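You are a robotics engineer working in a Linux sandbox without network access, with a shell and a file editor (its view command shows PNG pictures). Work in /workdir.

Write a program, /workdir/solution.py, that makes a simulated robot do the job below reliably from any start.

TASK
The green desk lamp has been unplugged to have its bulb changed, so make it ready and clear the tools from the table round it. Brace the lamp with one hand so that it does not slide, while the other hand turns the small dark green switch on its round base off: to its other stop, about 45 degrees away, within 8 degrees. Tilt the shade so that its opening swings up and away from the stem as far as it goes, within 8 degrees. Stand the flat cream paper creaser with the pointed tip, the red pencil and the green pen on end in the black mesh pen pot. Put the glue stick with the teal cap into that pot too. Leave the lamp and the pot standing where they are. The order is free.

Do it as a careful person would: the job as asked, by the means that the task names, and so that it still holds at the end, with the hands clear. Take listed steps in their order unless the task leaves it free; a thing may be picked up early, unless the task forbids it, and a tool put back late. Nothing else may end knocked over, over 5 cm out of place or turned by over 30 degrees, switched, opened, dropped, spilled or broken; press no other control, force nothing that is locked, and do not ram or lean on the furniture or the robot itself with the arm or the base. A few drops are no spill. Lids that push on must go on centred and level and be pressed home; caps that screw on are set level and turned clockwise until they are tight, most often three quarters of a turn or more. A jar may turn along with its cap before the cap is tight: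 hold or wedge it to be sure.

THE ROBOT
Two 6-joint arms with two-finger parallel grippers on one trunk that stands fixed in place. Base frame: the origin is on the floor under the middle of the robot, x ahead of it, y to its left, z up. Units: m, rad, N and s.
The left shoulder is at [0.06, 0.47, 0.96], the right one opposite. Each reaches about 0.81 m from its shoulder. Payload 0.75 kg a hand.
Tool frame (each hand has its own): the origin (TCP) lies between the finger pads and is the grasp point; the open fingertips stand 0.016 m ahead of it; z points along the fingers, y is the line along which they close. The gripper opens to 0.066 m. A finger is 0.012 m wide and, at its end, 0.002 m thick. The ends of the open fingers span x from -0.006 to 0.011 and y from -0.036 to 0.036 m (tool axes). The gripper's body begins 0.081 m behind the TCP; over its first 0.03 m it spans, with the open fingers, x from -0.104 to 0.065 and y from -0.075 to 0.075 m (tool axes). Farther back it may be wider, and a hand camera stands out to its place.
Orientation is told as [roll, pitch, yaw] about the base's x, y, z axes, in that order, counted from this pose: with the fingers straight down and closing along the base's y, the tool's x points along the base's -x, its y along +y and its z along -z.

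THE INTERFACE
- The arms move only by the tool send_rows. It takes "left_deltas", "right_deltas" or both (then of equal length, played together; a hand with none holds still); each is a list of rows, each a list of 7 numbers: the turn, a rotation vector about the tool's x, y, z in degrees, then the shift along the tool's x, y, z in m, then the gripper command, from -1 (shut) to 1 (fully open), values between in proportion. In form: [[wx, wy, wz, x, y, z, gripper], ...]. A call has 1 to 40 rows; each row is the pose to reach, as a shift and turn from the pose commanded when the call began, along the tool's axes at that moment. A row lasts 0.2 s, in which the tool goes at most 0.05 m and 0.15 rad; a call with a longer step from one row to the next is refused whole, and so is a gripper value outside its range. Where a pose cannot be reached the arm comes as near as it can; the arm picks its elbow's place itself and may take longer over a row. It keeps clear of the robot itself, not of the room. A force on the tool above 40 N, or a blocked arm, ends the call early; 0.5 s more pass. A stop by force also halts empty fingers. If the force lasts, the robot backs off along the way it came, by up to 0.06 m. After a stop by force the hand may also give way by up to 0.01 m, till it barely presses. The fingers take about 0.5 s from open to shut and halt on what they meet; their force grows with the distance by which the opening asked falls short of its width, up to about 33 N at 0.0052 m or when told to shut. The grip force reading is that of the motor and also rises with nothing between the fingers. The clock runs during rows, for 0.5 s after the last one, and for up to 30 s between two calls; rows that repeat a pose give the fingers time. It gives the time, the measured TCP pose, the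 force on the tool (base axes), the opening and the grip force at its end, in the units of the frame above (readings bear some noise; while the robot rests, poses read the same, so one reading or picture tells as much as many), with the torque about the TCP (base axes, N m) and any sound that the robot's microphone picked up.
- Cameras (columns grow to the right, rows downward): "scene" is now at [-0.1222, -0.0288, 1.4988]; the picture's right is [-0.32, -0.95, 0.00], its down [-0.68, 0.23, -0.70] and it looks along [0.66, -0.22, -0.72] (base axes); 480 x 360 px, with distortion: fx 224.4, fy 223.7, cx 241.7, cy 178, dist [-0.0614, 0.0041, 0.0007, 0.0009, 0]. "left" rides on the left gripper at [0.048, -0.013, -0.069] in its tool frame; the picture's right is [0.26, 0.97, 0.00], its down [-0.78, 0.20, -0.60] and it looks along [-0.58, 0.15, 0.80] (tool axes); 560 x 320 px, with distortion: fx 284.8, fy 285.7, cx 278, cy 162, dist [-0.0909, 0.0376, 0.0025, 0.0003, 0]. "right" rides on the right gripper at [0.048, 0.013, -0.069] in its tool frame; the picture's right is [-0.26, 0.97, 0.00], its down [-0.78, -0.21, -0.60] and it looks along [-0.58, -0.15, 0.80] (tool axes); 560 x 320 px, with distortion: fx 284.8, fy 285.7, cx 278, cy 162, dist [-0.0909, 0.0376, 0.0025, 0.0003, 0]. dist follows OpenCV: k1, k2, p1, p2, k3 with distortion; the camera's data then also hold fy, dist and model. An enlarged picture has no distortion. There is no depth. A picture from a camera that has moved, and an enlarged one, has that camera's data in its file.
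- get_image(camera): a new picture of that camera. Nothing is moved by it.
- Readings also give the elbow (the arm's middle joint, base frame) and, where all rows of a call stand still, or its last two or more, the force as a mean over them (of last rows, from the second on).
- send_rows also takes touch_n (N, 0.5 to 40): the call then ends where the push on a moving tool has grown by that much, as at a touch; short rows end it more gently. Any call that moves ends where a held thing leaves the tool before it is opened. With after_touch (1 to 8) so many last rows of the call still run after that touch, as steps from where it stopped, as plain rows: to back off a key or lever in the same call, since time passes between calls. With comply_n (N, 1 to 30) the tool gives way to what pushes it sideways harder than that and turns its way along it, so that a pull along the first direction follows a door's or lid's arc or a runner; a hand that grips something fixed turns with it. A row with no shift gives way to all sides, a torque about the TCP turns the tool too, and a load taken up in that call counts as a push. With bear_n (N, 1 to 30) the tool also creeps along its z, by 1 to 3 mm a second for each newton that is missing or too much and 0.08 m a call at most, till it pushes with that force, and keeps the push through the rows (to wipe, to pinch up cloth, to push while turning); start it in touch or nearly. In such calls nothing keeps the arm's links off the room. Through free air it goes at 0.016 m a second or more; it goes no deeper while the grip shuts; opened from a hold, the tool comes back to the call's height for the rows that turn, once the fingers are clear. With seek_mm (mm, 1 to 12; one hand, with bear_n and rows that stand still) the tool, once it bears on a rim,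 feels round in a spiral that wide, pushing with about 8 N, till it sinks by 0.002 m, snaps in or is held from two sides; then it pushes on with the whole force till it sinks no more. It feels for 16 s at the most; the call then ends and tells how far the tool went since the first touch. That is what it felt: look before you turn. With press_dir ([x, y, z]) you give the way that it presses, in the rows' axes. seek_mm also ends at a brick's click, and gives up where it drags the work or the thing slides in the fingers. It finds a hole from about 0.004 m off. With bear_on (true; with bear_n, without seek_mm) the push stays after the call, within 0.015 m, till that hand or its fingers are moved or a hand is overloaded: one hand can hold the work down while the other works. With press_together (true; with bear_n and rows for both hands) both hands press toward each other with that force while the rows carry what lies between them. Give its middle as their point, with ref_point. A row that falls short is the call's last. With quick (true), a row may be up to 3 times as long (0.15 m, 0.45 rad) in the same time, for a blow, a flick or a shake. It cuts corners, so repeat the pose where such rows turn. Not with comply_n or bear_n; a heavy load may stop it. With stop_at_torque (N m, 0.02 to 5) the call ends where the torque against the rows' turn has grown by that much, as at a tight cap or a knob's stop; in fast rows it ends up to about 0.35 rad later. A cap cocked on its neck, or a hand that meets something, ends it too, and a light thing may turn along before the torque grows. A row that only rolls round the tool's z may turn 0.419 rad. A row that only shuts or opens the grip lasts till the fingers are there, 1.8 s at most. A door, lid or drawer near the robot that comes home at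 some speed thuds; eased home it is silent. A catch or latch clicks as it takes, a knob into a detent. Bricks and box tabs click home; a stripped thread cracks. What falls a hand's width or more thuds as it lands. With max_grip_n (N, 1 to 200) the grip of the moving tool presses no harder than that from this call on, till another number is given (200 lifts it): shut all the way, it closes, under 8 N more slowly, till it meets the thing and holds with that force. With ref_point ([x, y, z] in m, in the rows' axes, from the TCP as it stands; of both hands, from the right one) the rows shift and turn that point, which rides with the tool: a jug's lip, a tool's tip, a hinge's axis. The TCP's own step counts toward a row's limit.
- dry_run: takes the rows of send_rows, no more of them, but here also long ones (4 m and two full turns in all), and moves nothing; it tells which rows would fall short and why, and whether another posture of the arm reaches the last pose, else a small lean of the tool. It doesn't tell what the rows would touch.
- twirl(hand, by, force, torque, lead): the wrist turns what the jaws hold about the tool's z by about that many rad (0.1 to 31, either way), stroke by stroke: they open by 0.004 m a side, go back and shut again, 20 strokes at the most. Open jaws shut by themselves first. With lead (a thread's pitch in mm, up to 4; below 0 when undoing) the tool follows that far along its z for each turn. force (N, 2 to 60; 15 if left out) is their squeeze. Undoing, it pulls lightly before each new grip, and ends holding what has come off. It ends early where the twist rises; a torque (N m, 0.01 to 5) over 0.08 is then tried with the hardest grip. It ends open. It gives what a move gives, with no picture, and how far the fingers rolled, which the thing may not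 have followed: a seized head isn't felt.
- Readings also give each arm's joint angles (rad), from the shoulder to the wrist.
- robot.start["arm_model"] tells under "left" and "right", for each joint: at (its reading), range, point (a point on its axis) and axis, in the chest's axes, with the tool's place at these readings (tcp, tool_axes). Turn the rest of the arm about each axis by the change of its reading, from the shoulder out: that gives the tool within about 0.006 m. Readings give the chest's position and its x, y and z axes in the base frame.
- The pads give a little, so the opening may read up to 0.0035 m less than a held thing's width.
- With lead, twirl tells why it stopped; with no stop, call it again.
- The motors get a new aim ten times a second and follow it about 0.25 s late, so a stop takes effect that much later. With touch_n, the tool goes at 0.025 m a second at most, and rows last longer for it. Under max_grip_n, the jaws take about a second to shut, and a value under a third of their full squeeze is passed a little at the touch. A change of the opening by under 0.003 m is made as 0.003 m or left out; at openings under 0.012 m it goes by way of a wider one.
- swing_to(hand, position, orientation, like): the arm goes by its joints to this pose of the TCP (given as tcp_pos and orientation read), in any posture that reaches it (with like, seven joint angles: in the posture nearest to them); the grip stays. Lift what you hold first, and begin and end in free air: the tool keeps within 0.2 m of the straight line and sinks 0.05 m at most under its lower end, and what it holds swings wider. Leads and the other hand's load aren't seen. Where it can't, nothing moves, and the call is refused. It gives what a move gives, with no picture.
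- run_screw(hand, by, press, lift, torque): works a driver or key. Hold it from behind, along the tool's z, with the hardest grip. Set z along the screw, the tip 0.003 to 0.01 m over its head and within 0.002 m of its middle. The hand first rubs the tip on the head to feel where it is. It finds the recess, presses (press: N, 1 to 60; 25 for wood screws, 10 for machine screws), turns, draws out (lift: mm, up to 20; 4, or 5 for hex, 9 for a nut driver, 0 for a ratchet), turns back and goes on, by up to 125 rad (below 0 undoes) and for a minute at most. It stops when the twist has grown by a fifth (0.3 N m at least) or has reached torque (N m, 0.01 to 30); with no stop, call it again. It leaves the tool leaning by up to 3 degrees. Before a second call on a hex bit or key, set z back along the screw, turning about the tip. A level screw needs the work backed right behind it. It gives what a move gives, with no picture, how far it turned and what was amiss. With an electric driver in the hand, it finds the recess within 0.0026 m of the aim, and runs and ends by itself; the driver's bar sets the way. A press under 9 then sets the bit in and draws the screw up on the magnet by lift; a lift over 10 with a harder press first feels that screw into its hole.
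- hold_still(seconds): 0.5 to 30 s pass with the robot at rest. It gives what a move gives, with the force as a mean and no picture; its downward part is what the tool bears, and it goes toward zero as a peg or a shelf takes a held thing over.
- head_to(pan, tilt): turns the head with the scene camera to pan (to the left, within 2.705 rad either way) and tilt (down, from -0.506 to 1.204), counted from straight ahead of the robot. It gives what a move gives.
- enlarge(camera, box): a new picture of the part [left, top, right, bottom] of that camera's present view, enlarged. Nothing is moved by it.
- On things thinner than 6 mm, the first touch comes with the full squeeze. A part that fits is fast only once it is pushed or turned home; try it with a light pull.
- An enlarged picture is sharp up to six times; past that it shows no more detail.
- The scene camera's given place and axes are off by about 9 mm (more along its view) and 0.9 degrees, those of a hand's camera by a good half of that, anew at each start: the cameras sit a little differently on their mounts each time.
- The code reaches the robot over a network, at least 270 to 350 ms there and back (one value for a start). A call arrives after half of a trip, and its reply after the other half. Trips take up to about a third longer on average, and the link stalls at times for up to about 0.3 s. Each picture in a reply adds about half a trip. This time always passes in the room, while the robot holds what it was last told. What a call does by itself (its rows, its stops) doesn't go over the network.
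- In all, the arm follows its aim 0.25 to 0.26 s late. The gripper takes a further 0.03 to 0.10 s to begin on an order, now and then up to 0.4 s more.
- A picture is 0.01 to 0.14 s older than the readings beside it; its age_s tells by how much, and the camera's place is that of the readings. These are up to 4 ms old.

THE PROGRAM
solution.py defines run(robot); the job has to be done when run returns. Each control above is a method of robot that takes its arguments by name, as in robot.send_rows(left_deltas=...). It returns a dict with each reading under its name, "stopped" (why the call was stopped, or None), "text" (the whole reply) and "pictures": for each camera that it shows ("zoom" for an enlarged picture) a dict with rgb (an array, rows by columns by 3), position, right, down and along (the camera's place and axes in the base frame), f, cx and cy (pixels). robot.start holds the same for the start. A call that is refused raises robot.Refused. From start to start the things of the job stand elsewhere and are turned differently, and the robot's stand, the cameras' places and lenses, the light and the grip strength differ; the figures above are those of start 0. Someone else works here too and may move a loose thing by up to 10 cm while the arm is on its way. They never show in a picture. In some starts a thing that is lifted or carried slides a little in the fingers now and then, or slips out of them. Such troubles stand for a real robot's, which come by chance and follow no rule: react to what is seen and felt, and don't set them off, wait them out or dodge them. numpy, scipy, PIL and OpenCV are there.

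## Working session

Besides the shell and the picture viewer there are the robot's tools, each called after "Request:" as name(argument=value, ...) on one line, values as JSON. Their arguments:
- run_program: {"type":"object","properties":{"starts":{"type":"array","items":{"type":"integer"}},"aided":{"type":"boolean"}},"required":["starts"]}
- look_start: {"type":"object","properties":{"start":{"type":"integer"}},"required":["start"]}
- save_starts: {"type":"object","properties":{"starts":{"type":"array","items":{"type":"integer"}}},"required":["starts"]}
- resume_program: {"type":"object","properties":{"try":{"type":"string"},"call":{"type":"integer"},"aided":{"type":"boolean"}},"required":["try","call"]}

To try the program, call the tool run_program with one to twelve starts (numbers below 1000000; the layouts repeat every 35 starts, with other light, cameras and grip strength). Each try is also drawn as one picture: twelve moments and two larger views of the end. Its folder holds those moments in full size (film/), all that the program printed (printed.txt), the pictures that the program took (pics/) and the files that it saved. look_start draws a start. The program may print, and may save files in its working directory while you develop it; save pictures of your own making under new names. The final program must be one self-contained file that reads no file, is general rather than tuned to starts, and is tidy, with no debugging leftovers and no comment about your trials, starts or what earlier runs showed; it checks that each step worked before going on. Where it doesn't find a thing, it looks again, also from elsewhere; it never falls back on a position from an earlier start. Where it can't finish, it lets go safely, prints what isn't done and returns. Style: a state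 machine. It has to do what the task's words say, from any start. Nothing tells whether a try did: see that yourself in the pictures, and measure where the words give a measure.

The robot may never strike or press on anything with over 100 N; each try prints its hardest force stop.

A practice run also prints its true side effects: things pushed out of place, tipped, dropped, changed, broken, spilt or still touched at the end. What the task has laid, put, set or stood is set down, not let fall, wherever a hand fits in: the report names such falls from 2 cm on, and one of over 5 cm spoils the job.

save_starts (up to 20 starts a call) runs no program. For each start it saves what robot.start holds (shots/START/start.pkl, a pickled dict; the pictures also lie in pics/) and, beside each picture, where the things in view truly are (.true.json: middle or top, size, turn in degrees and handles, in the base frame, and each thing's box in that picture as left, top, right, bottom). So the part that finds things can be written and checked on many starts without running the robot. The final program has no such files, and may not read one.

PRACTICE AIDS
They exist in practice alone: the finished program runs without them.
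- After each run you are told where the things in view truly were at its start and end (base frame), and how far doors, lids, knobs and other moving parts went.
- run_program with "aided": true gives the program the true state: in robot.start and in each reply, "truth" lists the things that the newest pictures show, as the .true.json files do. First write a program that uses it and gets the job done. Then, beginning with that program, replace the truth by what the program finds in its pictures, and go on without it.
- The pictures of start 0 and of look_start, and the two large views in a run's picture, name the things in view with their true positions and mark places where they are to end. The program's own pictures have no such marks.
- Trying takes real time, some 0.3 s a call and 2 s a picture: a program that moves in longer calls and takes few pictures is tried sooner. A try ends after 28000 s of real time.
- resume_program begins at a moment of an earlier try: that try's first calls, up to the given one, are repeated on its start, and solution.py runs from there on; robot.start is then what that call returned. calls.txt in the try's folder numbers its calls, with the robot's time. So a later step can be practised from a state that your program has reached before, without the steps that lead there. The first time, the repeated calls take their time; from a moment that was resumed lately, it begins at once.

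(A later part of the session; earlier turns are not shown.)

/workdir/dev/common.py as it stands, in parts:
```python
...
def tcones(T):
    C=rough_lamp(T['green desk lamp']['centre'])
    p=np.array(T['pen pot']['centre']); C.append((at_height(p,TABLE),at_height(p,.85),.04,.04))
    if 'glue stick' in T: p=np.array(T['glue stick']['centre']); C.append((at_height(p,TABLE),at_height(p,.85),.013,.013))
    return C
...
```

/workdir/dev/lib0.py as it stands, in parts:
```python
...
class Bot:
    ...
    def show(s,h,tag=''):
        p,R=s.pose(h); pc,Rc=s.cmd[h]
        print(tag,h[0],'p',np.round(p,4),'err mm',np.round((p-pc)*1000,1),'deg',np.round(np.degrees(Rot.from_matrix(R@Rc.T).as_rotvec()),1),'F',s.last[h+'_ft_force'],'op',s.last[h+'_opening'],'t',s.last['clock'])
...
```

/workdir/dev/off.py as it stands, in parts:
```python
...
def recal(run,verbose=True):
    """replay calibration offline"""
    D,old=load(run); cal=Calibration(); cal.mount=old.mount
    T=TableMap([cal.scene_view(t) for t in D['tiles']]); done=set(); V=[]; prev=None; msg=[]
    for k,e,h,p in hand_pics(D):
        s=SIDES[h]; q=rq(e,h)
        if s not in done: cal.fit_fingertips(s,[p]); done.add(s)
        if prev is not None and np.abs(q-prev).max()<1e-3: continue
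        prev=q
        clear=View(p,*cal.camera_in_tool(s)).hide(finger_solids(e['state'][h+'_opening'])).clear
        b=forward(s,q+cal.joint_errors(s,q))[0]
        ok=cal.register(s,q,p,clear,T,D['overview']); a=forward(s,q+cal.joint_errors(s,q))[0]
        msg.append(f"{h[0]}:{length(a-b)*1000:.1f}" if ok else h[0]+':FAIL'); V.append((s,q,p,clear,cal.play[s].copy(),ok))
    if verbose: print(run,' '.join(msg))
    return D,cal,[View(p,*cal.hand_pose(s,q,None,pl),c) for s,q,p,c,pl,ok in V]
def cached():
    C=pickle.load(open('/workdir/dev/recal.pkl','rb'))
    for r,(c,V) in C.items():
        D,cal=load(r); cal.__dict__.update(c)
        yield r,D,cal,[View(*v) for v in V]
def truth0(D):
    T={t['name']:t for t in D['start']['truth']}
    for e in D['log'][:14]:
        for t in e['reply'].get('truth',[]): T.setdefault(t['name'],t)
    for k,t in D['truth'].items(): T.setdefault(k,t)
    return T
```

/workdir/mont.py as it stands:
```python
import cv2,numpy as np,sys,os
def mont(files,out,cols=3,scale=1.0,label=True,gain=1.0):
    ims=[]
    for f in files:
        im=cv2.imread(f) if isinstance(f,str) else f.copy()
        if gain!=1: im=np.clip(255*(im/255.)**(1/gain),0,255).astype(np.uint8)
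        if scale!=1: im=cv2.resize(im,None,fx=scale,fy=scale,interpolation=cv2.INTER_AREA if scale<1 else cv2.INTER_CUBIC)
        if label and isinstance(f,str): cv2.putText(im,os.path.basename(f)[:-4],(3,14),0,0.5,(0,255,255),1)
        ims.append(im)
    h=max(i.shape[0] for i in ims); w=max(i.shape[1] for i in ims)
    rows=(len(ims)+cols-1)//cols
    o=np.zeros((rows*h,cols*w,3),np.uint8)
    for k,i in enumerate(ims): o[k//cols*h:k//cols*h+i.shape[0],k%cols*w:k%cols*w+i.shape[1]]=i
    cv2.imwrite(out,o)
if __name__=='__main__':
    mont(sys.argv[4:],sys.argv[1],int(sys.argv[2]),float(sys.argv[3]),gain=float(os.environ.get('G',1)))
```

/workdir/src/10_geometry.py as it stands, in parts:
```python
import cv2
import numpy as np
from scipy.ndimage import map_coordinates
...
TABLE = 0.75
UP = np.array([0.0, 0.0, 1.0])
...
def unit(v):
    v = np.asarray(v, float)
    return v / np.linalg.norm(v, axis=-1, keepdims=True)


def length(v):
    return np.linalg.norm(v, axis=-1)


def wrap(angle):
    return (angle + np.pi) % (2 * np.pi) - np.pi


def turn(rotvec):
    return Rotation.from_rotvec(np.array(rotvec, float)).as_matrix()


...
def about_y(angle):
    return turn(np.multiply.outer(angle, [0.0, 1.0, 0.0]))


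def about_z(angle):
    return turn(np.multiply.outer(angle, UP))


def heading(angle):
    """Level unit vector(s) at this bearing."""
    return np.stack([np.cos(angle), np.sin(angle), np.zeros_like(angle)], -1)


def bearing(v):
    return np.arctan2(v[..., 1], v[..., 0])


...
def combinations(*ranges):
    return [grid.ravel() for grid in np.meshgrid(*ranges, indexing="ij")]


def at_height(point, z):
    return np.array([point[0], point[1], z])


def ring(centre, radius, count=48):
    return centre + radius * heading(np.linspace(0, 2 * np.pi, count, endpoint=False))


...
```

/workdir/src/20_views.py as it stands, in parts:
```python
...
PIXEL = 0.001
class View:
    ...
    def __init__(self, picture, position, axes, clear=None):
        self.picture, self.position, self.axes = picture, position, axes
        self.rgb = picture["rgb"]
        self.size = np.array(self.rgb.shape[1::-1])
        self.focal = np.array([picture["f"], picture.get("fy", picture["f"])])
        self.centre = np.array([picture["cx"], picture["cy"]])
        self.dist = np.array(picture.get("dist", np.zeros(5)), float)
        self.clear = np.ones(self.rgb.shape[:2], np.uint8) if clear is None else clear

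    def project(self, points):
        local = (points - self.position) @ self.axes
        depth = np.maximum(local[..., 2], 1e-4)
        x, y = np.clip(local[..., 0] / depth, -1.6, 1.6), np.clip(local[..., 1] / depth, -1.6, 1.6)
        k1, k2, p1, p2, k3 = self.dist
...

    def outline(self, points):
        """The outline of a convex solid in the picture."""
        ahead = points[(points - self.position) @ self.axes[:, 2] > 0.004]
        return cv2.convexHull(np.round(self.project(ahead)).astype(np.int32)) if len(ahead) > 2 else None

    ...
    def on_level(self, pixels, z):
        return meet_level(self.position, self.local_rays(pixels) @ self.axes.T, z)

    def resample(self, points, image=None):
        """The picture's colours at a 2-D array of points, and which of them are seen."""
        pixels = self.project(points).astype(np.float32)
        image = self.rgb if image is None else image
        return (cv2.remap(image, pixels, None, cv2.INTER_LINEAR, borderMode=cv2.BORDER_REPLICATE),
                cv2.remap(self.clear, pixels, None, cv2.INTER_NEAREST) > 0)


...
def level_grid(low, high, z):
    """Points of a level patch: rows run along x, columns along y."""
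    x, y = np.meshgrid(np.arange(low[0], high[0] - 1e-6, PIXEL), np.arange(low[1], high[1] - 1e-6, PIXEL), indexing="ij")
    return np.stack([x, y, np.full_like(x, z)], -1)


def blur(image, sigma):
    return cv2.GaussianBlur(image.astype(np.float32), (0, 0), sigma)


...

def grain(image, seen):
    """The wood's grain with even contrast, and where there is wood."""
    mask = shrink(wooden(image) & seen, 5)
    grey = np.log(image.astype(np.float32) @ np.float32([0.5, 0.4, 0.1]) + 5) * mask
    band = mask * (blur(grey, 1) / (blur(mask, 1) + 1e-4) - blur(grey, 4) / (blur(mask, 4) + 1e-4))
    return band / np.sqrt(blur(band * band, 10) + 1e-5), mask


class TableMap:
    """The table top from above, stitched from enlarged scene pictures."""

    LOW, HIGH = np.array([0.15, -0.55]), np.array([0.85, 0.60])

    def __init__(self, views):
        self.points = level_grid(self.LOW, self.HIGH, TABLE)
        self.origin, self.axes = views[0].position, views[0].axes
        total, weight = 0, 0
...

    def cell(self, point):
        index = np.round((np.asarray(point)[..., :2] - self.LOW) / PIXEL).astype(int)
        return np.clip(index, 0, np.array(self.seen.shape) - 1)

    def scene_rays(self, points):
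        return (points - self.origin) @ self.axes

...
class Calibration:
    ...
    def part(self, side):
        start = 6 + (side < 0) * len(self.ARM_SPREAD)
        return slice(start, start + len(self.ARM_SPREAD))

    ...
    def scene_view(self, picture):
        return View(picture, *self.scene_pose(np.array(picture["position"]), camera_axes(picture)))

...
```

View /workdir/v/a.png

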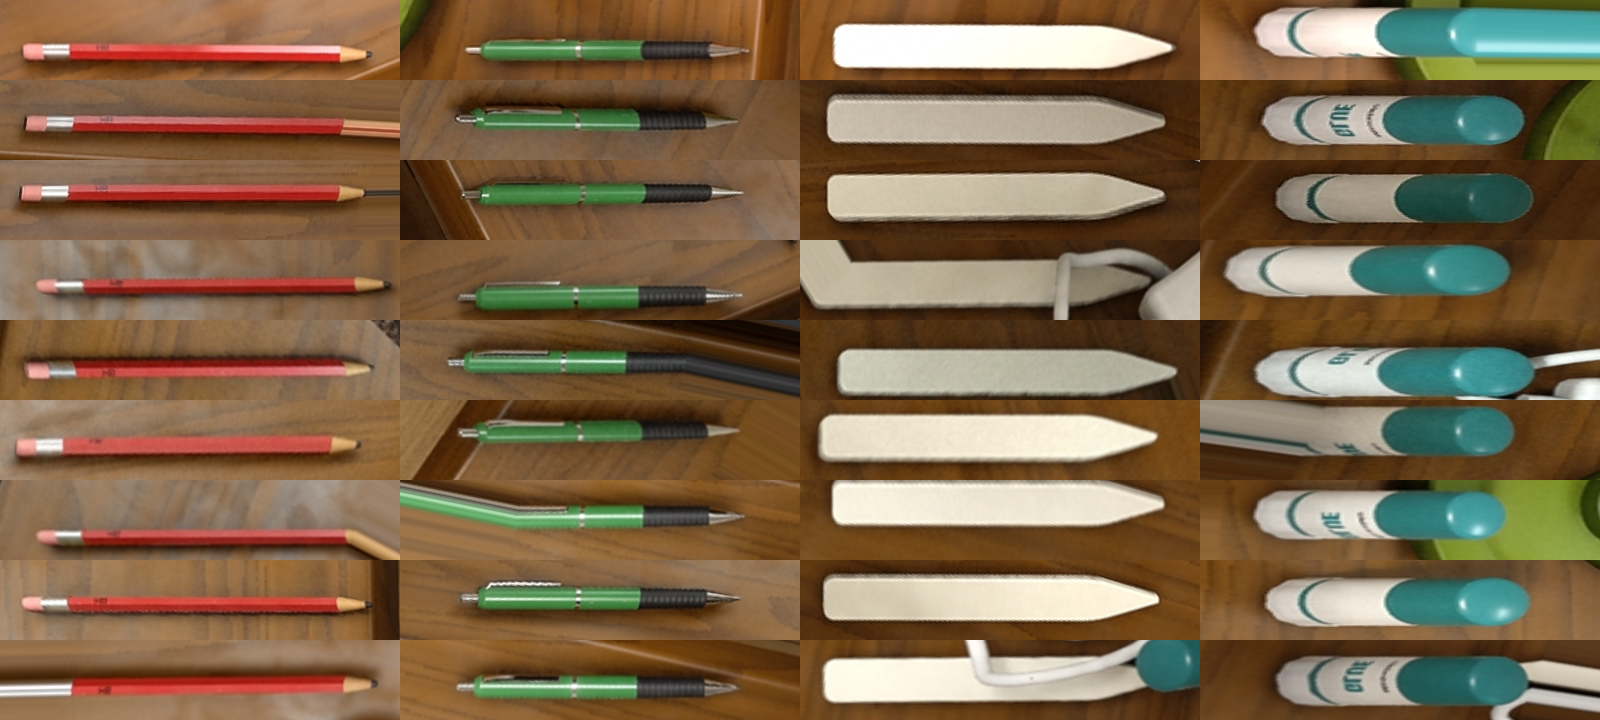

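```bash
cd /workdir; python3 - <<'EOF'
s=open('src/20_views.py').read()
s=s.replace('''        self.clear = np.ones(self.rgb.shape[:2], np.uint8) if clear is None else clear
''','''        self.clear = np.ones(self.rgb.shape[:2], np.uint8) if clear is None else clear

    @cached_property
    def colours(self):
        return colour_maps(self.rgb, self.clear > 0)
''')
s=s.replace('''def grain(image, seen):''','''def ramp(value, low, high):
    return np.clip((value - low) / (high - low), 0, 1)


LAMP_GREEN, DARK_GREEN, RED, PEN_GREEN, TEAL, WHITE, BLACK, WOOD = range(8)


def colour_maps(image, seen):
    """How well each pixel fits each of the colours above, from 0 to 1; NaN where it is unseen."""
    r, g, b = np.moveaxis(np.log(blur(image, 0.8) + 4), -1, 0)
    green, blue = g - r, b - g
    wood = (green < -0.25) & (green > -0.8) & (blue < -0.45) & seen
    level = np.median(r[wood]) if wood.mean() > 0.03 else 4.75
    lit = ramp(g - level, -1.9, -1.4)
    pale = ramp(np.abs(green), 0.3, 0.15) * ramp(np.abs(blue), 0.45, 0.25)
    maps = np.array([
        ramp(green, -0.22, -0.02) * ramp(blue, -0.3, -0.55) * lit,
        ramp(green, 0.15, 0.45) * ramp(blue, -0.3, -0.55),
        ramp(blue - green, 0.1, 0.6) * ramp(green, -0.2, -0.4),
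        ramp(green, -0.05, 0.25) * ramp(blue, -1.0, -0.75) * ramp(blue, 0.0, -0.15) * lit,
        ramp(green, 0.2, 0.5) * ramp(blue, -0.35, -0.18) * lit,
        ramp(b - level, -0.55, 0.45) * pale,
        ramp(r - level, 0.15, -0.85),
        ramp(green, -0.12, -0.25) * ramp(blue, -0.15, -0.35)], np.float32)
    return np.where(seen, maps, np.float32("nan"))


def grain(image, seen):''')
# the map is a view from straight above
a=s.index('class TableMap:'); b=s.index('    def cell(self, point):')
s=s[:a]+'''class TableMap(View):
    """Enlarged scene pictures, stitched into what that camera would see looking straight down."""

    LOW, HIGH = np.array([0.15, -0.55]), np.array([0.85, 0.60])

    def __init__(self, views):
        self.points = level_grid(self.LOW, self.HIGH, TABLE)
        position, self.scene_axes = views[0].position, views[0].axes
        total, weight = 0, 0
        for view in views:
            image, seen = view.resample(self.points)
            share = cv2.distanceTransform(seen.astype(np.uint8), cv2.DIST_L2, 3).clip(0, 200)
            total, weight = total + image * share[..., None], weight + share
        row, column = (position[:2] - self.LOW) / PIXEL
        picture = {"rgb": (total / np.maximum(weight, 1e-3)[..., None]).astype(np.uint8),
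                   "f": (position[2] - TABLE) / PIXEL, "cx": column, "cy": row}
        super().__init__(picture, position, np.array([[0, 1, 0], [1, 0, 0], [0, 0, -1.0]]), (weight > 0).astype(np.uint8))
        self.grain, self.wood = grain(self.rgb, weight > 0)

'''+s[b:]
s=s.replace('np.array(self.seen.shape) - 1','np.array(self.clear.shape) - 1').replace('(points - self.origin) @ self.axes','(points - self.position) @ self.scene_axes')
open('src/20_views.py','w').write(s)
s=open('src/10_geometry.py').read()
s=s.replace('import cv2\n','from functools import cached_property\n\nimport cv2\n')
open('src/10_geometry.py','w').write(s)
EOF
cat > dev/t8.py <<'EOF'
from off import *
out=[]
pal=np.array([[0,200,150],[0,255,0],[0,0,255],[255,0,255],[255,200,0],[255,255,255],[90,0,0],[0,30,60]],float)
for r,D,cal,V in cached():
    if r not in sys.argv[1:]: continue
    M=TableMap([cal.scene_view(t) for t in D['tiles']])
    for v in [M]+V[1:6:3]:
        c=np.nan_to_num(v.colours); im=np.clip(np.einsum('khw,kc->hwc',c,pal),0,255).astype(np.uint8)
        for i in (v.rgb[...,::-1],im): out.append(cv2.resize(i[:600,100:-50] if v is M else i,(490,290),interpolation=cv2.INTER_AREA))
mont(out,'/workdir/v/a.png',4,1)
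EOF
cd dev; time python3 t8.py 006_start3 007_start15 006_start0
```

```text
real	0m5.368s
user	0m4.573s
sys	0m1.032s
```

View /workdir/v/a.png

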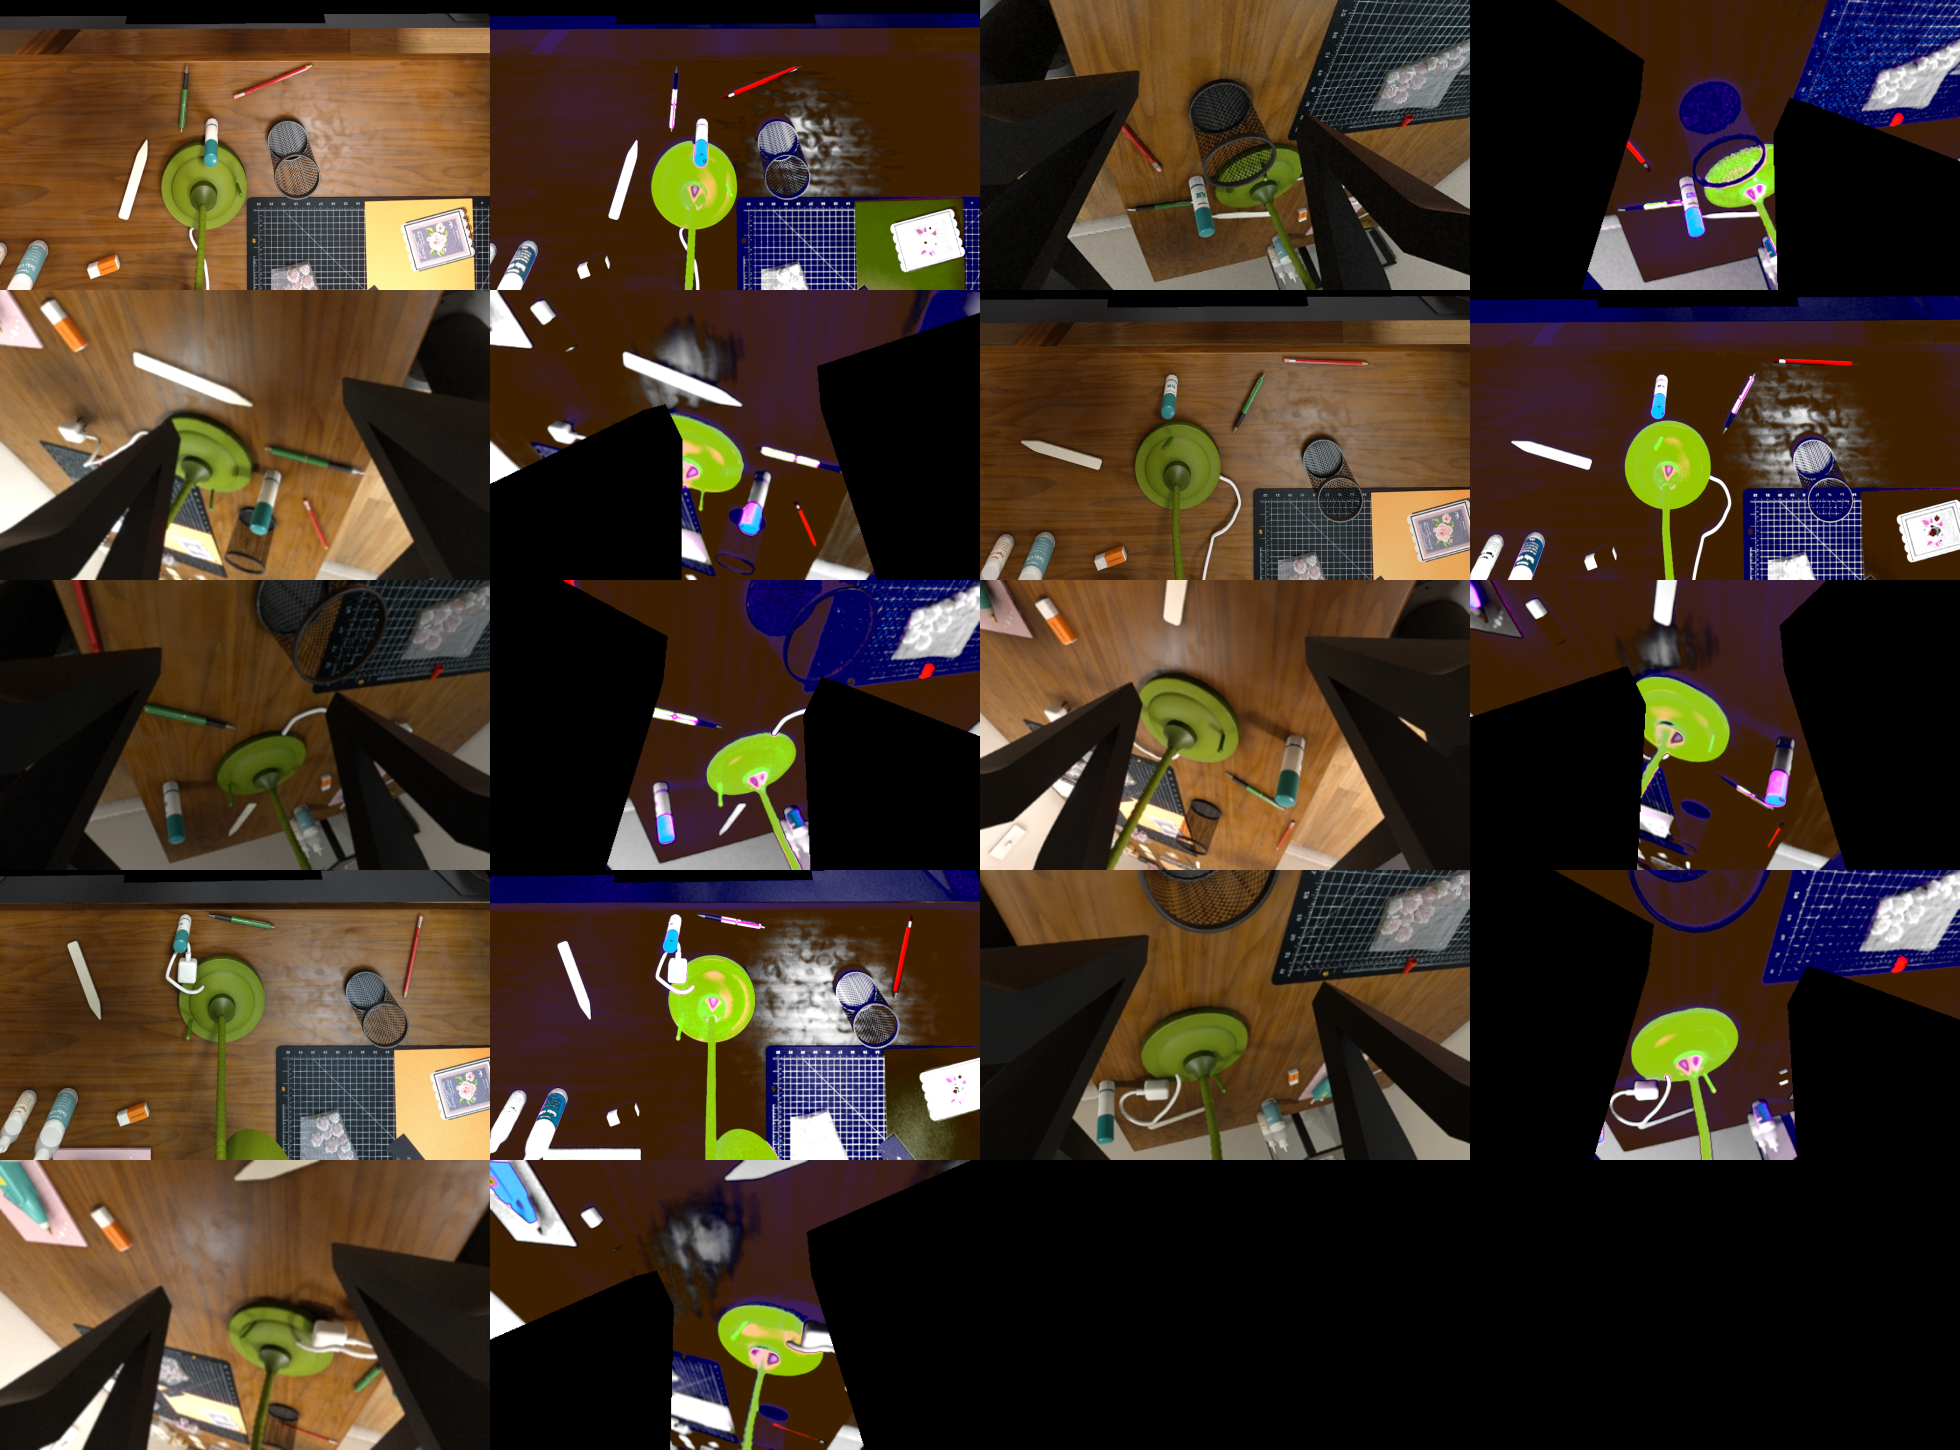

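```bash
cd /workdir; python3 - <<'EOF'
s=open('src/20_views.py').read()
s=s.replace("ramp(green, 0.2, 0.5) * ramp(blue, -0.35, -0.18) * lit,","ramp(green, 0.2, 0.5) * ramp(blue, -0.45, -0.28) * lit,")
s=s.replace("ramp(b - level, -0.55, 0.45) * pale,","ramp(b - level, -0.55, 0.75) * pale,")
s=s.replace('''    def outline(self, points):''','''    def colour_at(self, points, colour):
        """How well the picture fits a colour (or one for each column) at a 2-D array of points."""
        pixels = self.project(points).astype(np.float32)
        pixels[(pixels[..., 1] < 0) | (pixels[..., 1] > self.size[1] - 1)] = -1e5
        pixels[..., 1] += colour * self.size[1]
        return cv2.remap(self.colours.reshape(-1, self.size[0]), pixels, None, cv2.INTER_LINEAR, borderValue=np.nan)

    def outline(self, points):''')
open('src/20_views.py','w').write(s)
EOF
cat > src/30_things.py <<'EOF'


# ---------------------------------------------------------------- outlines

def outline_rows(points, colour, depth, tangent=0.0, outward=0.0, radius=0.0):
    """Places where a colour should end: beside a tangent by a radius, or in an outward direction.

    Sizes are given in mm; depth is how far the colour reaches inward from there.
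    """
    rows = np.zeros((len(points), 12))
    rows[:, :3], rows[:, 3:6], rows[:, 6:9] = np.array(points) / 1000, tangent, outward
    rows[:, 9], rows[:, 10], rows[:, 11] = np.divide(radius, 1000), np.divide(depth, 1000), colour
    return rows


def flanks(start, end, radii, colour, count):
    """Both sides of a cone."""
    share = (np.arange(count) + 0.5) / count
    points, radius = start + share[:, None] * np.subtract(end, start), np.interp(share, [0, 1], np.broadcast_to(radii, 2))
    return np.concatenate([outline_rows(points, colour, radius, way * np.subtract(end, start), radius=radius) for way in (1, -1)])


def circle(height, radius, colour, depth, count, way=1):
    """A circle round the z axis with the colour inside it (way 1) or outside it (way -1)."""
    spokes = ring(0, 1, count)
    return outline_rows(radius * spokes + height * UP, colour, depth, outward=way * spokes)


def band(start, end, radius, colour, count):
    """A coloured stretch of a rod that lies along x."""
    ends = outline_rows([(start, 0, 0), (end, 0, 0)], colour, 8, outward=[(-1, 0, 0), (1, 0, 0)])
    return np.r_[flanks((start, 0, 0), (end, 0, 0), radius, colour, count), ends]


def contrast(view, outline, origins, axes, reach):
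    """For each pose and each row of the outline, how much the colour drops there; NaN if unseen."""
    points, tangent, outward = (outline[:, k:k + 3] @ np.swapaxes(axes, -1, -2) for k in (0, 3, 6))
    points = points + origins[:, None]
    rays = unit(points - view.position)
    across = unit(np.cross(tangent, rays) + outward - rays * (outward * rays).sum(-1, keepdims=True) + 1e-9)
    radius, depth, colour = outline[:, 9:10], outline[:, 10:11], outline[:, 11]
    return (view.colour_at(points + across * (radius - np.minimum(reach, depth)), colour)
            - view.colour_at(points + across * (radius + reach), colour))


def likeness(views, outline, origins, axes, reach):
    """How well an outline at each of these poses fits the pictures, summed over them."""
    axes = np.broadcast_to(axes, (len(origins), 3, 3))
    return np.concatenate([sum(np.nansum(contrast(view, outline, origins[k:k + 2000], axes[k:k + 2000], reach), 1) for view in views)
                           for k in range(0, len(origins), 2000)]) / len(outline)


def evidence(views, outline, origin, axes):
    """The mean contrast over what is seen of an outline, and how many whole outlines that amounts to."""
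    drops = np.array([contrast(view, outline, origin[None], axes[None], 0.0025) for view in views])
    seen = np.isfinite(drops).sum()
    return np.nansum(drops) / max(seen, 1), seen / len(outline)


def climb(score, guess, spread, reaches=(0.004, 0.003, 0.002, 0.002, 0.0015, 0.0015, 0.0012, 0.0012)):
    """The parameters near a guess at which score(parameters, reach) is highest."""
    rng = np.random.default_rng(0)
    guess, shape = np.array(guess, float), np.diag(np.square(spread))
    for reach in reaches:
        trials = rng.multivariate_normal(guess, shape, 60 * len(guess))
        trials[0] = guess
        best = trials[np.argsort(-score(trials, reach))[:6 * len(guess)]]
        step = best.mean(0) - guess
        guess, shape = guess + step, 0.1 * shape + np.atleast_2d(np.cov(best.T)) + 0.5 * np.outer(step, step)
    return guess


def best_apart(trials, scores, spacing, count):
    """The best few trials that differ from each other by more than the spacing."""
    trials, chosen = trials[np.argsort(-scores)[:500]], []
    while len(trials) and len(chosen) < count:
        chosen.append(trials[0])
        trials = trials[np.any(np.abs(trials - trials[0]) > spacing, 1)]
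    return chosen


def search(score, trials, spread, count=4):
    """The best parameters: the most promising trials are each refined."""
    peaks = np.array([climb(score, trial, spread) for trial in best_apart(trials, score(trials, 0.004), 3 * np.array(spread), count)])
    return peaks[score(peaks, 0.002).argmax()]


def spots(view, colour, z, step=4):
    """Where the patches of a colour in a picture would be, if they were at this height."""
    rows, columns = np.nonzero(blur(np.nan_to_num(view.colours[colour]), 1.5)[::step, ::step] > 0.35)
    return view.on_level(step * np.c_[columns, rows], z) if len(rows) else np.zeros((0, 3))


def on_table(xy, height=0.0):
    return np.c_[xy[:, :2], np.full(len(xy), TABLE + height)]


# ---------------------------------------------------------------- the things

class Lamp:
    """The desk lamp. Its own x points the way the shade swings; angles count from the stops to reach."""

    STEM = np.array([(0, 0, 55), (-3.5, 0.3, 133), (-13.4, 1.7, 203), (-22.9, 5, 263), (-25.1, 4.2, 303), (-17.1, 2.7, 348)])
    SHADE = np.array([(0, 19.8), (40.2, 23.8), (58.5, 40.8), (72.2, 44), (113.2, 53.9)])
    LEVER = np.array([(0, 3.0), (31, 3.4), (40, 4.0)])
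    # For each moving part: its pivot, its axis, and its own axes (z along the part) when at the stop.
    HINGES = {"shade": (np.array([0, 0, 0.375]), np.array([0, 1.0, 0]), about_y(-0.611) @ about_z(0.497) @ about_y(np.pi - 0.602)),
              "switch": (np.array([0.013, -0.0663, 0.024]), heading(-2.182), about_z(-0.611) @ about_y(1.143))}
    BODY = np.concatenate([circle(1, 85.5, LAMP_GREEN, 20, 40), circle(13.5, 85.5, LAMP_GREEN, 20, 40)]
                          + [flanks(a, b, 6, LAMP_GREEN, 4) for a, b in zip(STEM, STEM[1:])])
    OUTLINES = {"shade": np.concatenate([circle(t, r, LAMP_GREEN, 15, n) for (t, r), n in zip(SHADE[::2], (12, 24, 48))]
                                        + [flanks(t * UP, u * UP, (r, s), LAMP_GREEN, 6) for (t, r), (u, s) in (SHADE[:2], SHADE[3:])]),
                "switch": np.r_[flanks(4 * UP, 38 * UP, (2.8, 3.9), DARK_GREEN, 10), outline_rows([41 * UP], DARK_GREEN, 6, outward=UP)]}

    def __init__(self):
        self.place = np.zeros(3)
        self.angles = {"shade": np.radians(36), "switch": np.radians(45)}

    def frame(self, place=None):
        place = self.place if place is None else place
        return place * [1, 1, 0] + TABLE * UP, about_z(place[..., 2])

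    def part_frame(self, part, angle=None, place=None):
        origin, axes = self.frame(place)
        pivot, axis, at_stop = self.HINGES[part]
        return origin + axes @ pivot, axes @ turn(np.multiply.outer(self.angles[part] if angle is None else angle, axis)) @ at_stop

    def part_cones(self, part, angle=None):
        origin, axes = self.part_frame(part, angle)
        profile = (self.SHADE if part == "shade" else self.LEVER) / 1000
        return [(origin + t * axes[:, 2], origin + u * axes[:, 2], r, s) for (t, r), (u, s) in zip(profile, profile[1:])]

    def base_cones(self):
        origin = self.frame()[0]
        return [(origin + low * UP, origin + high * UP, r, s)
                for low, high, r, s in ((0, 0.0135, 0.0855, 0.0855), (0.0135, 0.025, 0.0855, 0.062), (0.025, 0.058, 0.027, 0.012))]

    def stem_cones(self):
        origin, axes = self.frame()
        points = origin + self.STEM @ axes.T / 1000
        return [(a, b, 0.006, 0.006) for a, b in zip(points, points[1:])]

    def cones(self):
        return self.base_cones() + self.stem_cones() + self.part_cones("shade") + self.part_cones("switch")

    def score(self, views, trials, reach):
        """Trials hold x, y, yaw and the angles of the shade and the switch."""
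        place = trials[:, :3]
        return (2 * likeness(views, self.BODY, *self.frame(place), reach)
                + likeness(views, self.OUTLINES["shade"], *self.part_frame("shade", trials[:, 3], place), 1.5 * reach)
                + likeness(views, self.OUTLINES["switch"], *self.part_frame("switch", trials[:, 4], place), reach))

    def parameters(self):
        return np.r_[self.place, self.angles["shade"], self.angles["switch"]]

    def find(self, table, views):
        centres = spots(table, LAMP_GREEN, TABLE + 0.02, 6)
        if len(centres) == 0:
            return False
        centre = centres[likeness([table], self.BODY[:80], on_table(centres), np.eye(3), 0.008).argmax()]
        yaws = np.arange(-np.pi, np.pi, 0.04)
        trials = np.tile(np.r_[centre[:2], self.parameters()[2:]], (len(yaws), 1))
        trials[:, 2] = yaws
        found = search(partial(self.score, views + [table]), trials, [0.003, 0.003, 0.05, 0.05, 1e-4])
        self.place, self.angles["shade"] = found[:3], found[3]
        return evidence([table], self.BODY[:80], *self.frame())[0] > 0.3

    def track(self, views, spread=0.002):
        """Refine where the lamp stands."""
        rest = self.parameters()[3:]
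        self.place = climb(lambda places, reach: self.score(views, np.c_[places, np.tile(rest, (len(places), 1))], reach),
                           self.place, [spread, spread, 15 * spread])

    def measure(self, part, views):
        """Measure a part's angle, and tell how much of it the pictures show."""
        def score(angles, reach):
            pivot, axes = self.part_frame(part, angles[:, 0])
            return likeness(views, self.OUTLINES[part], np.tile(pivot, (len(angles), 1)), axes, reach)

        self.angles[part] = search(score, np.radians(np.arange(-10.0, 66, 2))[:, None], [0.03], 2)[0]
        return np.prod(evidence(views, self.OUTLINES[part], *self.part_frame(part)))


class Pot:
    RADIUS, HEIGHT, FLOOR = 0.04, 0.098, 0.004
    OUTLINE = np.r_[circle(2, 39, BLACK, 8, 36), circle(96, 40, BLACK, 1.5, 24), circle(96, 36.5, BLACK, 1.5, 24, -1),
                    flanks(0 * UP, 96 * UP, 39, BLACK, 8)]

    def __init__(self):
        self.centre = np.zeros(3)

    def cones(self):
        return [(self.centre, self.centre + self.HEIGHT * UP, self.RADIUS, self.RADIUS)]

    def find(self, views, centres):
        """Look for the pot at these places. Tells whether it is there."""
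        best = search(lambda xy, reach: likeness(views, self.OUTLINE, on_table(xy), np.eye(3), reach), centres[:, :2], [0.002, 0.002])
        clarity, seen = evidence(views, self.OUTLINE, at_height(best, TABLE), np.eye(3))
        if clarity < 0.12 or seen < 0.3:
            return False
        self.centre = at_height(best, TABLE)
        return True


class Tool:
    """A thing for the pot: a rod along its own x, with its width along y."""

    def __init__(self, name, size, colour, colour_at, outline, stands=False):
        self.name, self.colour, self.colour_at, self.outline, self.stands = name, colour, colour_at / 1000, outline, stands
        self.length, self.width, self.thickness = np.array(size) / 1000
        self.centre, self.axes = None, np.eye(3)

    def ends(self):
        return self.centre + np.outer([-0.5, 0.5], self.length * self.axes[:, 0])

    def upright(self):
        return self.axes[2, 0] > 0.7

    def cones(self):
        return [] if self.centre is None else [(*self.ends(), self.width / 2, self.width / 2)]

    def resting(self, trials, upright):
        """Poses on the table for rows of x, y and yaw."""
        if upright:
            return on_table(trials, self.length / 2), np.tile(about_y(-np.pi / 2), (len(trials), 1, 1))
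        return on_table(trials, self.thickness / 2), about_z(trials[:, 2])

    def find(self, views, near=None, radius=0.13):
        """Look for it on the table, anywhere in the first view or near a place. Tells whether it was found."""
        found = []
        for upright in (False, True)[:1 + self.stands]:
            marks = spots(views[0], self.colour, TABLE + (self.length / 2 + self.colour_at if upright else self.thickness / 2))
            if near is not None:
                marks = marks[length((marks - near)[:, :2]) < radius + abs(self.colour_at)]
            if len(marks) == 0:
                continue
            index, yaw = combinations(np.arange(len(marks)), [0.0] if upright else np.arange(0, 2 * np.pi, 0.09))
            trials = np.c_[(marks[index] - (not upright) * self.colour_at * heading(yaw))[:, :2], yaw]
            hint = likeness(views[:1], self.outline[::5], *self.resting(trials, upright), 0.004)
            best = search(lambda trials, reach: likeness(views, self.outline, *self.resting(trials, upright), reach),
                          trials[np.argsort(-hint)[:3000]], [0.003, 0.003, 0.04], 6)
            pose = [part[0] for part in self.resting(best[None], upright)]
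            found.append((*evidence(views, self.outline, *pose), pose))
        clarity, seen, pose = max(found, key=lambda one: one[0] * one[1], default=(0, 0, None))
        self.last = clarity, seen
        if clarity < 0.3 or seen < 0.5:
            return False
        self.centre, self.axes = pose
        return True


def the_tools():
    """In the order in which they go into the pot: the short ones first, so that they stay out of the hand's way."""
    blade = np.array([(x, y * np.interp(x, [52, 85], [11, 1]), 0) for x in np.arange(-80, 81, 10) for y in (-1, 1)])
    creaser = np.r_[outline_rows(blade, WHITE, np.abs(blade[:, 1]), outward=np.sign(blade) * [0, 1, 0]),
                    outline_rows([(-85, y, 0) for y in (-6, -2, 2, 6)], WHITE, 10, outward=(-1, 0, 0))]
    return [Tool("glue stick", (97, 25, 25), TEAL, 29, np.r_[flanks((-46, 0, 0), (6, 0, 0), 12, WHITE, 6),
                                                              flanks((10, 0, 0), (46, 0, 0), 12.3, TEAL, 7),
                                                              circle(0, 12, TEAL, 10, 12)[:, [2, 0, 1, 5, 3, 4, 8, 6, 7, 9, 10, 11]]
                                                              + 0.045 * np.eye(12)[0]], stands=True),
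            Tool("pen", (142, 10.4, 10), PEN_GREEN, -21, np.r_[band(-62, 20, 5, PEN_GREEN, 10), band(20, 55, 4.8, BLACK, 4)]),
            Tool("paper creaser", (170, 22, 5), WHITE, -15, creaser),
            Tool("pencil", (172, 7.6, 7.4), RED, 4, np.r_[band(-63, 71, 3.7, RED, 14), band(-76, -64, 3.7, WHITE, 1)])]
EOF
sed -i 's/from functools import cached_property/from functools import cached_property, partial/' src/10_geometry.py
cat > dev/t9.py <<'EOF'
from off import *
for r,D,cal,V in cached():
    T=truth0(D); M=TableMap([cal.scene_view(t) for t in D['tiles']]); t0=time.time()
    L=Lamp(); ok=L.find(M,[cal.scene_view(D['overview'])]); c=np.array(T['green desk lamp']['centre'])
    msg=f"{r} lamp {ok} {((L.place-c)[:2]*1000).round(1)} yaw {np.degrees(wrap(L.place[2]-np.radians(T['green desk lamp']['yaw']-90))):.1f} sh {np.degrees(L.angles['shade'])-35-T['lamp shade']['now']:.1f}"
    e=L.measure('switch',[M]); msg+=f" sw {np.degrees(L.angles['switch']):.0f} {e:.2f} t{time.time()-t0:.1f}"; t0=time.time()
    P=Pot(); ok=P.find([M],M.points[:550:4,::4].reshape(-1,3)); msg+=f" | pot {ok} {((P.centre-T['pen pot']['centre'])[:2]*1000).round(1)} {evidence([M],P.OUTLINE,P.centre,np.eye(3))[0]:.2f} t{time.time()-t0:.1f}\n    "
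    for t in the_tools():
        t0=time.time(); ok=t.find([M]); tt=T[t.name.replace('paper creaser','bone folder')]
        msg+=f" | {t.name[:6]} {t.last[0]:.2f}"+(f" {((t.centre-tt['centre'])[:2]*1000).round(0)} {np.degrees(wrap(bearing(t.axes[:,0])-np.radians(tt['yaw']))):.0f}" if ok else ' NO')+f" t{time.time()-t0:.1f}"
    print(msg)
EOF
cd dev; python3 t9.py
```

```text
006_start0 lamp True [-4.4 -3.3] yaw 149.0 sh -2.1 sw -9 0.00 t1.8 | pot True [-9.1 -5.1] 0.37 t1.7
     | glue s 0.78 [-5. -4.] -170 t0.4 | pen 0.88 [-2. -5.] 0 t0.2 | paper  0.95 [-4. -2.] 0 t1.2 | pencil 0.96 [-5. -4.] 1 t0.2
006_start3 lamp True [-1.4  1.3] yaw -0.1 sh 1.0 sw 45 0.62 t1.4 | pot True [-7.7 -2.6] 0.20 t1.4
     | glue s 0.81 [-1.  0.] 98 t0.3 | pen 0.85 [-0.  0.] -0 t0.2 | paper  0.86 [0. 1.] 0 t1.0 | pencil 0.97 [-3.  0.] 1 t0.1
006_start6 lamp True [ 2.1 -3.2] yaw -0.5 sh -0.4 sw 45 0.21 t1.8 | pot True [-0.3 -6.3] 0.27 t1.7
     | glue s 0.74 [ 2. -2.] -50 t0.4 | pen 0.93 [ 3. -2.] -1 t0.3 | paper  0.83 [ 2. -1.] -0 t1.4 | pencil 0.99 [ 4. -3.] 0 t0.2
007_start11 lamp True [-8.2 -3.8] yaw -0.2 sh -0.2 sw 49 0.73 t1.9 | pot True [-7.9 -4.7] 0.30 t1.7
     | glue s 0.81 [-7. -3.] -72 t0.4 | pen 0.86 [-8. -4.] -0 t0.3 | paper  0.71 [-9. -3.] -1 t1.9 | pencil 0.95 [-5. -3.] -0 t0.2
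007_start15 lamp True [-1.7  6.3] yaw 0.6 sh -2.1 sw 55 0.69 t1.9 | pot True [-2.8  3.1] 0.35 t1.6
     | glue s 0.83 [2. 6.] 43 t0.4 | pen 0.84 [3. 6.] -0 t0.2 | paper  0.87 [2. 7.] -0 t2.1 | pencil 0.97 [1. 4.] -1 t0.2
007_start26 lamp True [-5.5 -4.9] yaw -1.5 sh 0.9 sw 45 0.69 t1.3 | pot True [-8.5 -6.5] 0.30 t1.4
     | glue s 0.73 [-5. -3.] -180 t0.3 | pen 0.80 [-2. -4.] -1 t0.2 | paper  0.92 [-5. -2.] -0 t0.6 | pencil 0.99 [-2. -6.] -0 t0.1
007_start27 lamp True [-10.   -2.4] yaw 151.6 sh 7.5 sw -10 0.00 t1.4 | pot True [ -7.8 -12.9] 0.45 t1.2
     | glue s 0.81 [-7. -2.] 130 t0.2 | pen 0.79 [-2. -3.] -1 t0.1 | paper  0.93 [-9.  2.] 0 t0.9 | pencil 0.95 [-6. -7.] 0 t0.1
007_start30 lamp True [-0.5  1.6] yaw 1.4 sh 0.4 sw 69 0.29 t1.4 | pot True [-2.6 -2.5] 0.39 t1.2
     | glue s 0.79 [-0.  1.] -50 t0.3 | pen 0.87 [1. 0.] 0 t0.2 | paper  0.92 [-0.  3.] 0 t1.0 | pencil 0.97 [ 3. -2.] 0 t0.1
007_start4 lamp True [ 1.7 -1. ] yaw -0.6 sh -2.9 sw 56 0.63 t2.3 | pot True [-0.2 -1.1] 0.30 t1.4
     | glue s 0.79 [ 77. -25.] -105 t0.3 | pen 0.79 [4. 1.] -1 t0.1 | paper  0.84 [ 3. -0.] -0 t1.1 | pencil 0.98 [3. 1.] -0 t0.1
```

```bash
cd /workdir; python3 - <<'EOF'
s=open('src/30_things.py').read()
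a=s.index("        centre = centres[likeness([table], self.BODY[:80]"); b=s.index("        self.place, self.angles[\"shade\"] = found")
s=s[:a]+'''        centre = search(lambda xy, reach: likeness([table], self.BODY[:80], on_table(xy), np.eye(3), 2 * reach), centres[:, :2], [0.004] * 2, 1)
        yaw, shade = combinations(np.arange(-np.pi, np.pi, 0.04), self.angles["shade"] + np.array([-0.1, 0, 0.1]))
        trials = np.c_[np.tile(centre, (len(yaw), 1)), yaw, shade, np.full(len(yaw), self.angles["switch"])]
        found = search(partial(self.score, views + [table]), trials, [0.002, 0.002, 0.07, 0.07, 1e-4], 6)
'''+s[b:]
s=s.replace("found.append((*evidence(views, self.outline, *pose), pose))","clarity, seen = evidence(views, self.outline, *pose)\n            found.append((clarity * (1.15 if upright else 1), seen, pose))")
open('src/30_things.py','w').write(s)
EOF
cat > dev/t9.py <<'EOF'
from off import *
for r,D,cal,V in cached():
    T=truth0(D); M=TableMap([cal.scene_view(t) for t in D['tiles']]); t0=time.time(); V=V[:6]
    for VV in ([],V):
        L=Lamp(); ok=L.find(M,[cal.scene_view(D['overview'])]+VV); c=np.array(T['green desk lamp']['centre'])
        msg=f"{r} lamp {ok} {((L.place-c)[:2]*1000).round(1)} yaw {np.degrees(wrap(L.place[2]-np.radians(T['green desk lamp']['yaw']-90))):.1f} sh {np.degrees(L.angles['shade'])-35-T['lamp shade']['now']:.1f}"
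        e=L.measure('switch',[M]+VV); msg+=f" sw {np.degrees(L.angles['switch']):.0f} {e:.2f} t{time.time()-t0:.1f}"; t0=time.time()
        t=the_tools()[0]; ok=t.find([M]+VV); tt=T[t.name]
        msg+=f" | {t.name[:6]} {t.last[0]:.2f}"+(f" {((t.centre-tt['centre'])[:2]*1000).round(0)} {t.upright()}" if ok else ' NO')
        print(msg)
EOF
cd dev; python3 t9.py
```

```text
006_start0 lamp True [-4.4 -3. ] yaw -1.9 sh 11.3 sw 47 0.40 t1.8 | glue s 0.90 [-5. -4.] True
006_start0 lamp True [-5.4 -3.2] yaw -0.1 sh 8.9 sw 48 0.64 t7.5 | glue s 0.86 [-6. -4.] True
006_start3 lamp True [-1.5  1.3] yaw -0.3 sh 1.0 sw 45 0.63 t1.8 | glue s 0.93 [-1.  0.] True
006_start3 lamp True [-1.2  1.3] yaw -0.1 sh 0.9 sw 45 1.06 t7.5 | glue s 0.82 [-1.  0.] True
006_start6 lamp True [ 2.1 -3.2] yaw -0.5 sh -0.4 sw 45 0.21 t1.7 | glue s 0.85 [ 2. -2.] True
006_start6 lamp True [ 1.2 -3.2] yaw -0.8 sh -0.3 sw 45 0.19 t7.1 | glue s 0.58 [ 2. -2.] True
007_start11 lamp True [-7.7 -3.7] yaw -0.1 sh -0.2 sw 49 0.72 t1.7 | glue s 0.94 [-7. -3.] True
007_start11 lamp True [-8.  -4.2] yaw -0.5 sh 0.5 sw 43 0.80 t7.0 | glue s 0.80 [-10.  -3.] True
007_start15 lamp True [-1.5  6. ] yaw 0.6 sh -1.7 sw 49 0.74 t1.7 | glue s 0.95 [2. 6.] True
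007_start15 lamp True [-2.1  5.9] yaw 0.7 sh -1.9 sw 56 1.22 t7.1 | glue s 0.89 [0. 6.] True
007_start26 lamp True [-5.5 -4.9] yaw -1.5 sh 0.8 sw 45 0.69 t1.8 | glue s 0.84 [-5. -3.] True
007_start26 lamp True [-5.4 -5. ] yaw -1.4 sh 1.0 sw 45 1.45 t7.1 | glue s 0.77 [-5. -3.] True
007_start27 lamp True [-8.  -1.7] yaw -4.7 sh 12.6 sw 47 0.40 t1.8 | glue s 0.93 [-7. -2.] True
007_start27 lamp True [-8.1 -2.6] yaw 0.4 sh 9.5 sw 48 1.07 t7.0 | glue s 0.79 [-5. -2.] True
007_start30 lamp True [-0.6  1.6] yaw 1.3 sh 0.4 sw 71 0.25 t1.7 | glue s 0.91 [-0.  1.] True
007_start30 lamp True [-1.1  1.7] yaw 1.4 sh 0.5 sw 71 0.63 t7.1 | glue s 0.87 [-0.  1.] True
007_start4 lamp True [ 1.6 -1. ] yaw -0.6 sh -3.0 sw 56 0.63 t1.8 | glue s 0.87 [ 2. -0.] True
007_start4 lamp True [ 1.3 -1.1] yaw -0.6 sh -2.9 sw 53 0.67 t7.1 | glue s 0.80 [ 2. -0.] True
```

```bash
cd /workdir; cat >> dev/off.py <<'EOF'
def draw(view,outline,origin,axes,im=None,col=(255,0,255),k=1):
    im=cv2.resize(view.rgb[...,::-1].copy(),None,fx=k,fy=k,interpolation=cv2.INTER_CUBIC) if im is None else im
    p,t,o=(outline[:,j:j+3]@axes.T for j in(0,3,6)); p=p+origin; r=unit(p-view.position)
    a=unit(np.cross(t,r)+o-r*(o*r).sum(-1,keepdims=True)+1e-9)
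    for u in view.project(p+a*outline[:,9:10]): cv2.circle(im,tuple(np.round(((u+.5)*k-.5)*16).astype(int).clip(-1e6,1e6).tolist()),14,col,-1,cv2.LINE_AA,4)
    return im
def crop(im,view,p,size,out=240,k=1):
    u=(view.project(np.array(p))+.5)*k-.5; s=size*view.focal[0]*k/max((p-view.position)@view.axes[:,2],.01)
    return cv2.warpAffine(im,np.float32([[2*s/out,0,u[0]-s],[0,2*s/out,u[1]-s]]),(out,out),flags=cv2.INTER_LINEAR|cv2.WARP_INVERSE_MAP)
def zooms(D,cal): return [cal.scene_view(e['reply']['pictures']['zoom']) for e in D['log'] if e['control']=='enlarge']
def drawlamp(v,L,k=1):
    im=draw(v,L.BODY,*L.frame(),k=k)
    for p in L.OUTLINES: draw(v,L.OUTLINES[p],*L.part_frame(p),im,k=k)
    return im
EOF
cat > dev/t9.py <<'EOF'
from off import *
out=[];o2=[];o3=[]
for r,D,cal,V in cached():
    if r[:3]!='007': continue
    T=truth0(D); M=TableMap([cal.scene_view(t) for t in D['tiles']]); Z=zooms(D,cal)[8:10]
    L=Lamp(); ok=L.find(M,Z[1:]); L.track(Z+V); L.measure('shade',Z[1:]+V); e=np.degrees(L.angles['shade'])-35-T['lamp shade']['now']; L.angles['shade']=np.radians(35+T['lamp shade']['now'])
    print(r,e,np.degrees(wrap(L.place[2]-np.radians(T['green desk lamp']['yaw']-90))))
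    out.append(crop(drawlamp(Z[1],L),Z[1],L.part_frame('shade')[0]-.05*UP,.11))
    o2.append(crop(drawlamp(Z[0],L,3),Z[0],L.part_frame('switch')[0]+.02*UP,.04,k=3))
    v=max(V,key=lambda v:evidence([v],L.OUTLINES['switch'],*L.part_frame('switch'))[1]); o3.append(crop(drawlamp(v,L,3),v,L.part_frame('switch')[0]+.02*UP,.04,k=3))
mont(out+o2+o3,'/workdir/v/a.png',6,1,gain=1.3)
EOF
cd dev; python3 t9.py
```

```text
007_start11 -0.1519955343239147 -0.4957737101665876Traceback (most recent call last):
  File "/workdir/dev/t9.py", line 8, in <module>
    out.append(crop(drawlamp(Z[1],L),Z[1],L.part_frame('shade')[0]-.05*UP,.11))
                    ~~~~~~~~^^^^^^^^
  File "/workdir/dev/off.py", line 49, in drawlamp
    im=draw(v,L.BODY,*L.frame(),k=k)
  File "/workdir/dev/off.py", line 42, in draw
    for u in view.project(p+a*outline[:,9:10]): cv2.circle(im,tuple(np.round(((u+.5)*k-.5)*16).astype(int).clip(-1e6,1e6).tolist()),14,col,-1,cv2.LINE_AA,4)
                                                ~~~~~~~~~~^^^^^^^^^^^^^^^^^^^^^^^^^^^^^^^^^^^^^^^^^^^^^^^^^^^^^^^^^^^^^^^^^^^^^^^^^^^^^^^^^^^^^^^^^^^^^^^^^^
cv2.error: OpenCV(4.12.0) :-1: error: (-5:Bad argument) in function 'circle'
> Overload resolution failed:
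>  - Can't parse 'center'. Sequence item with index 0 has a wrong type
>  - Can't parse 'center'. Sequence item with index 0 has a wrong type
```

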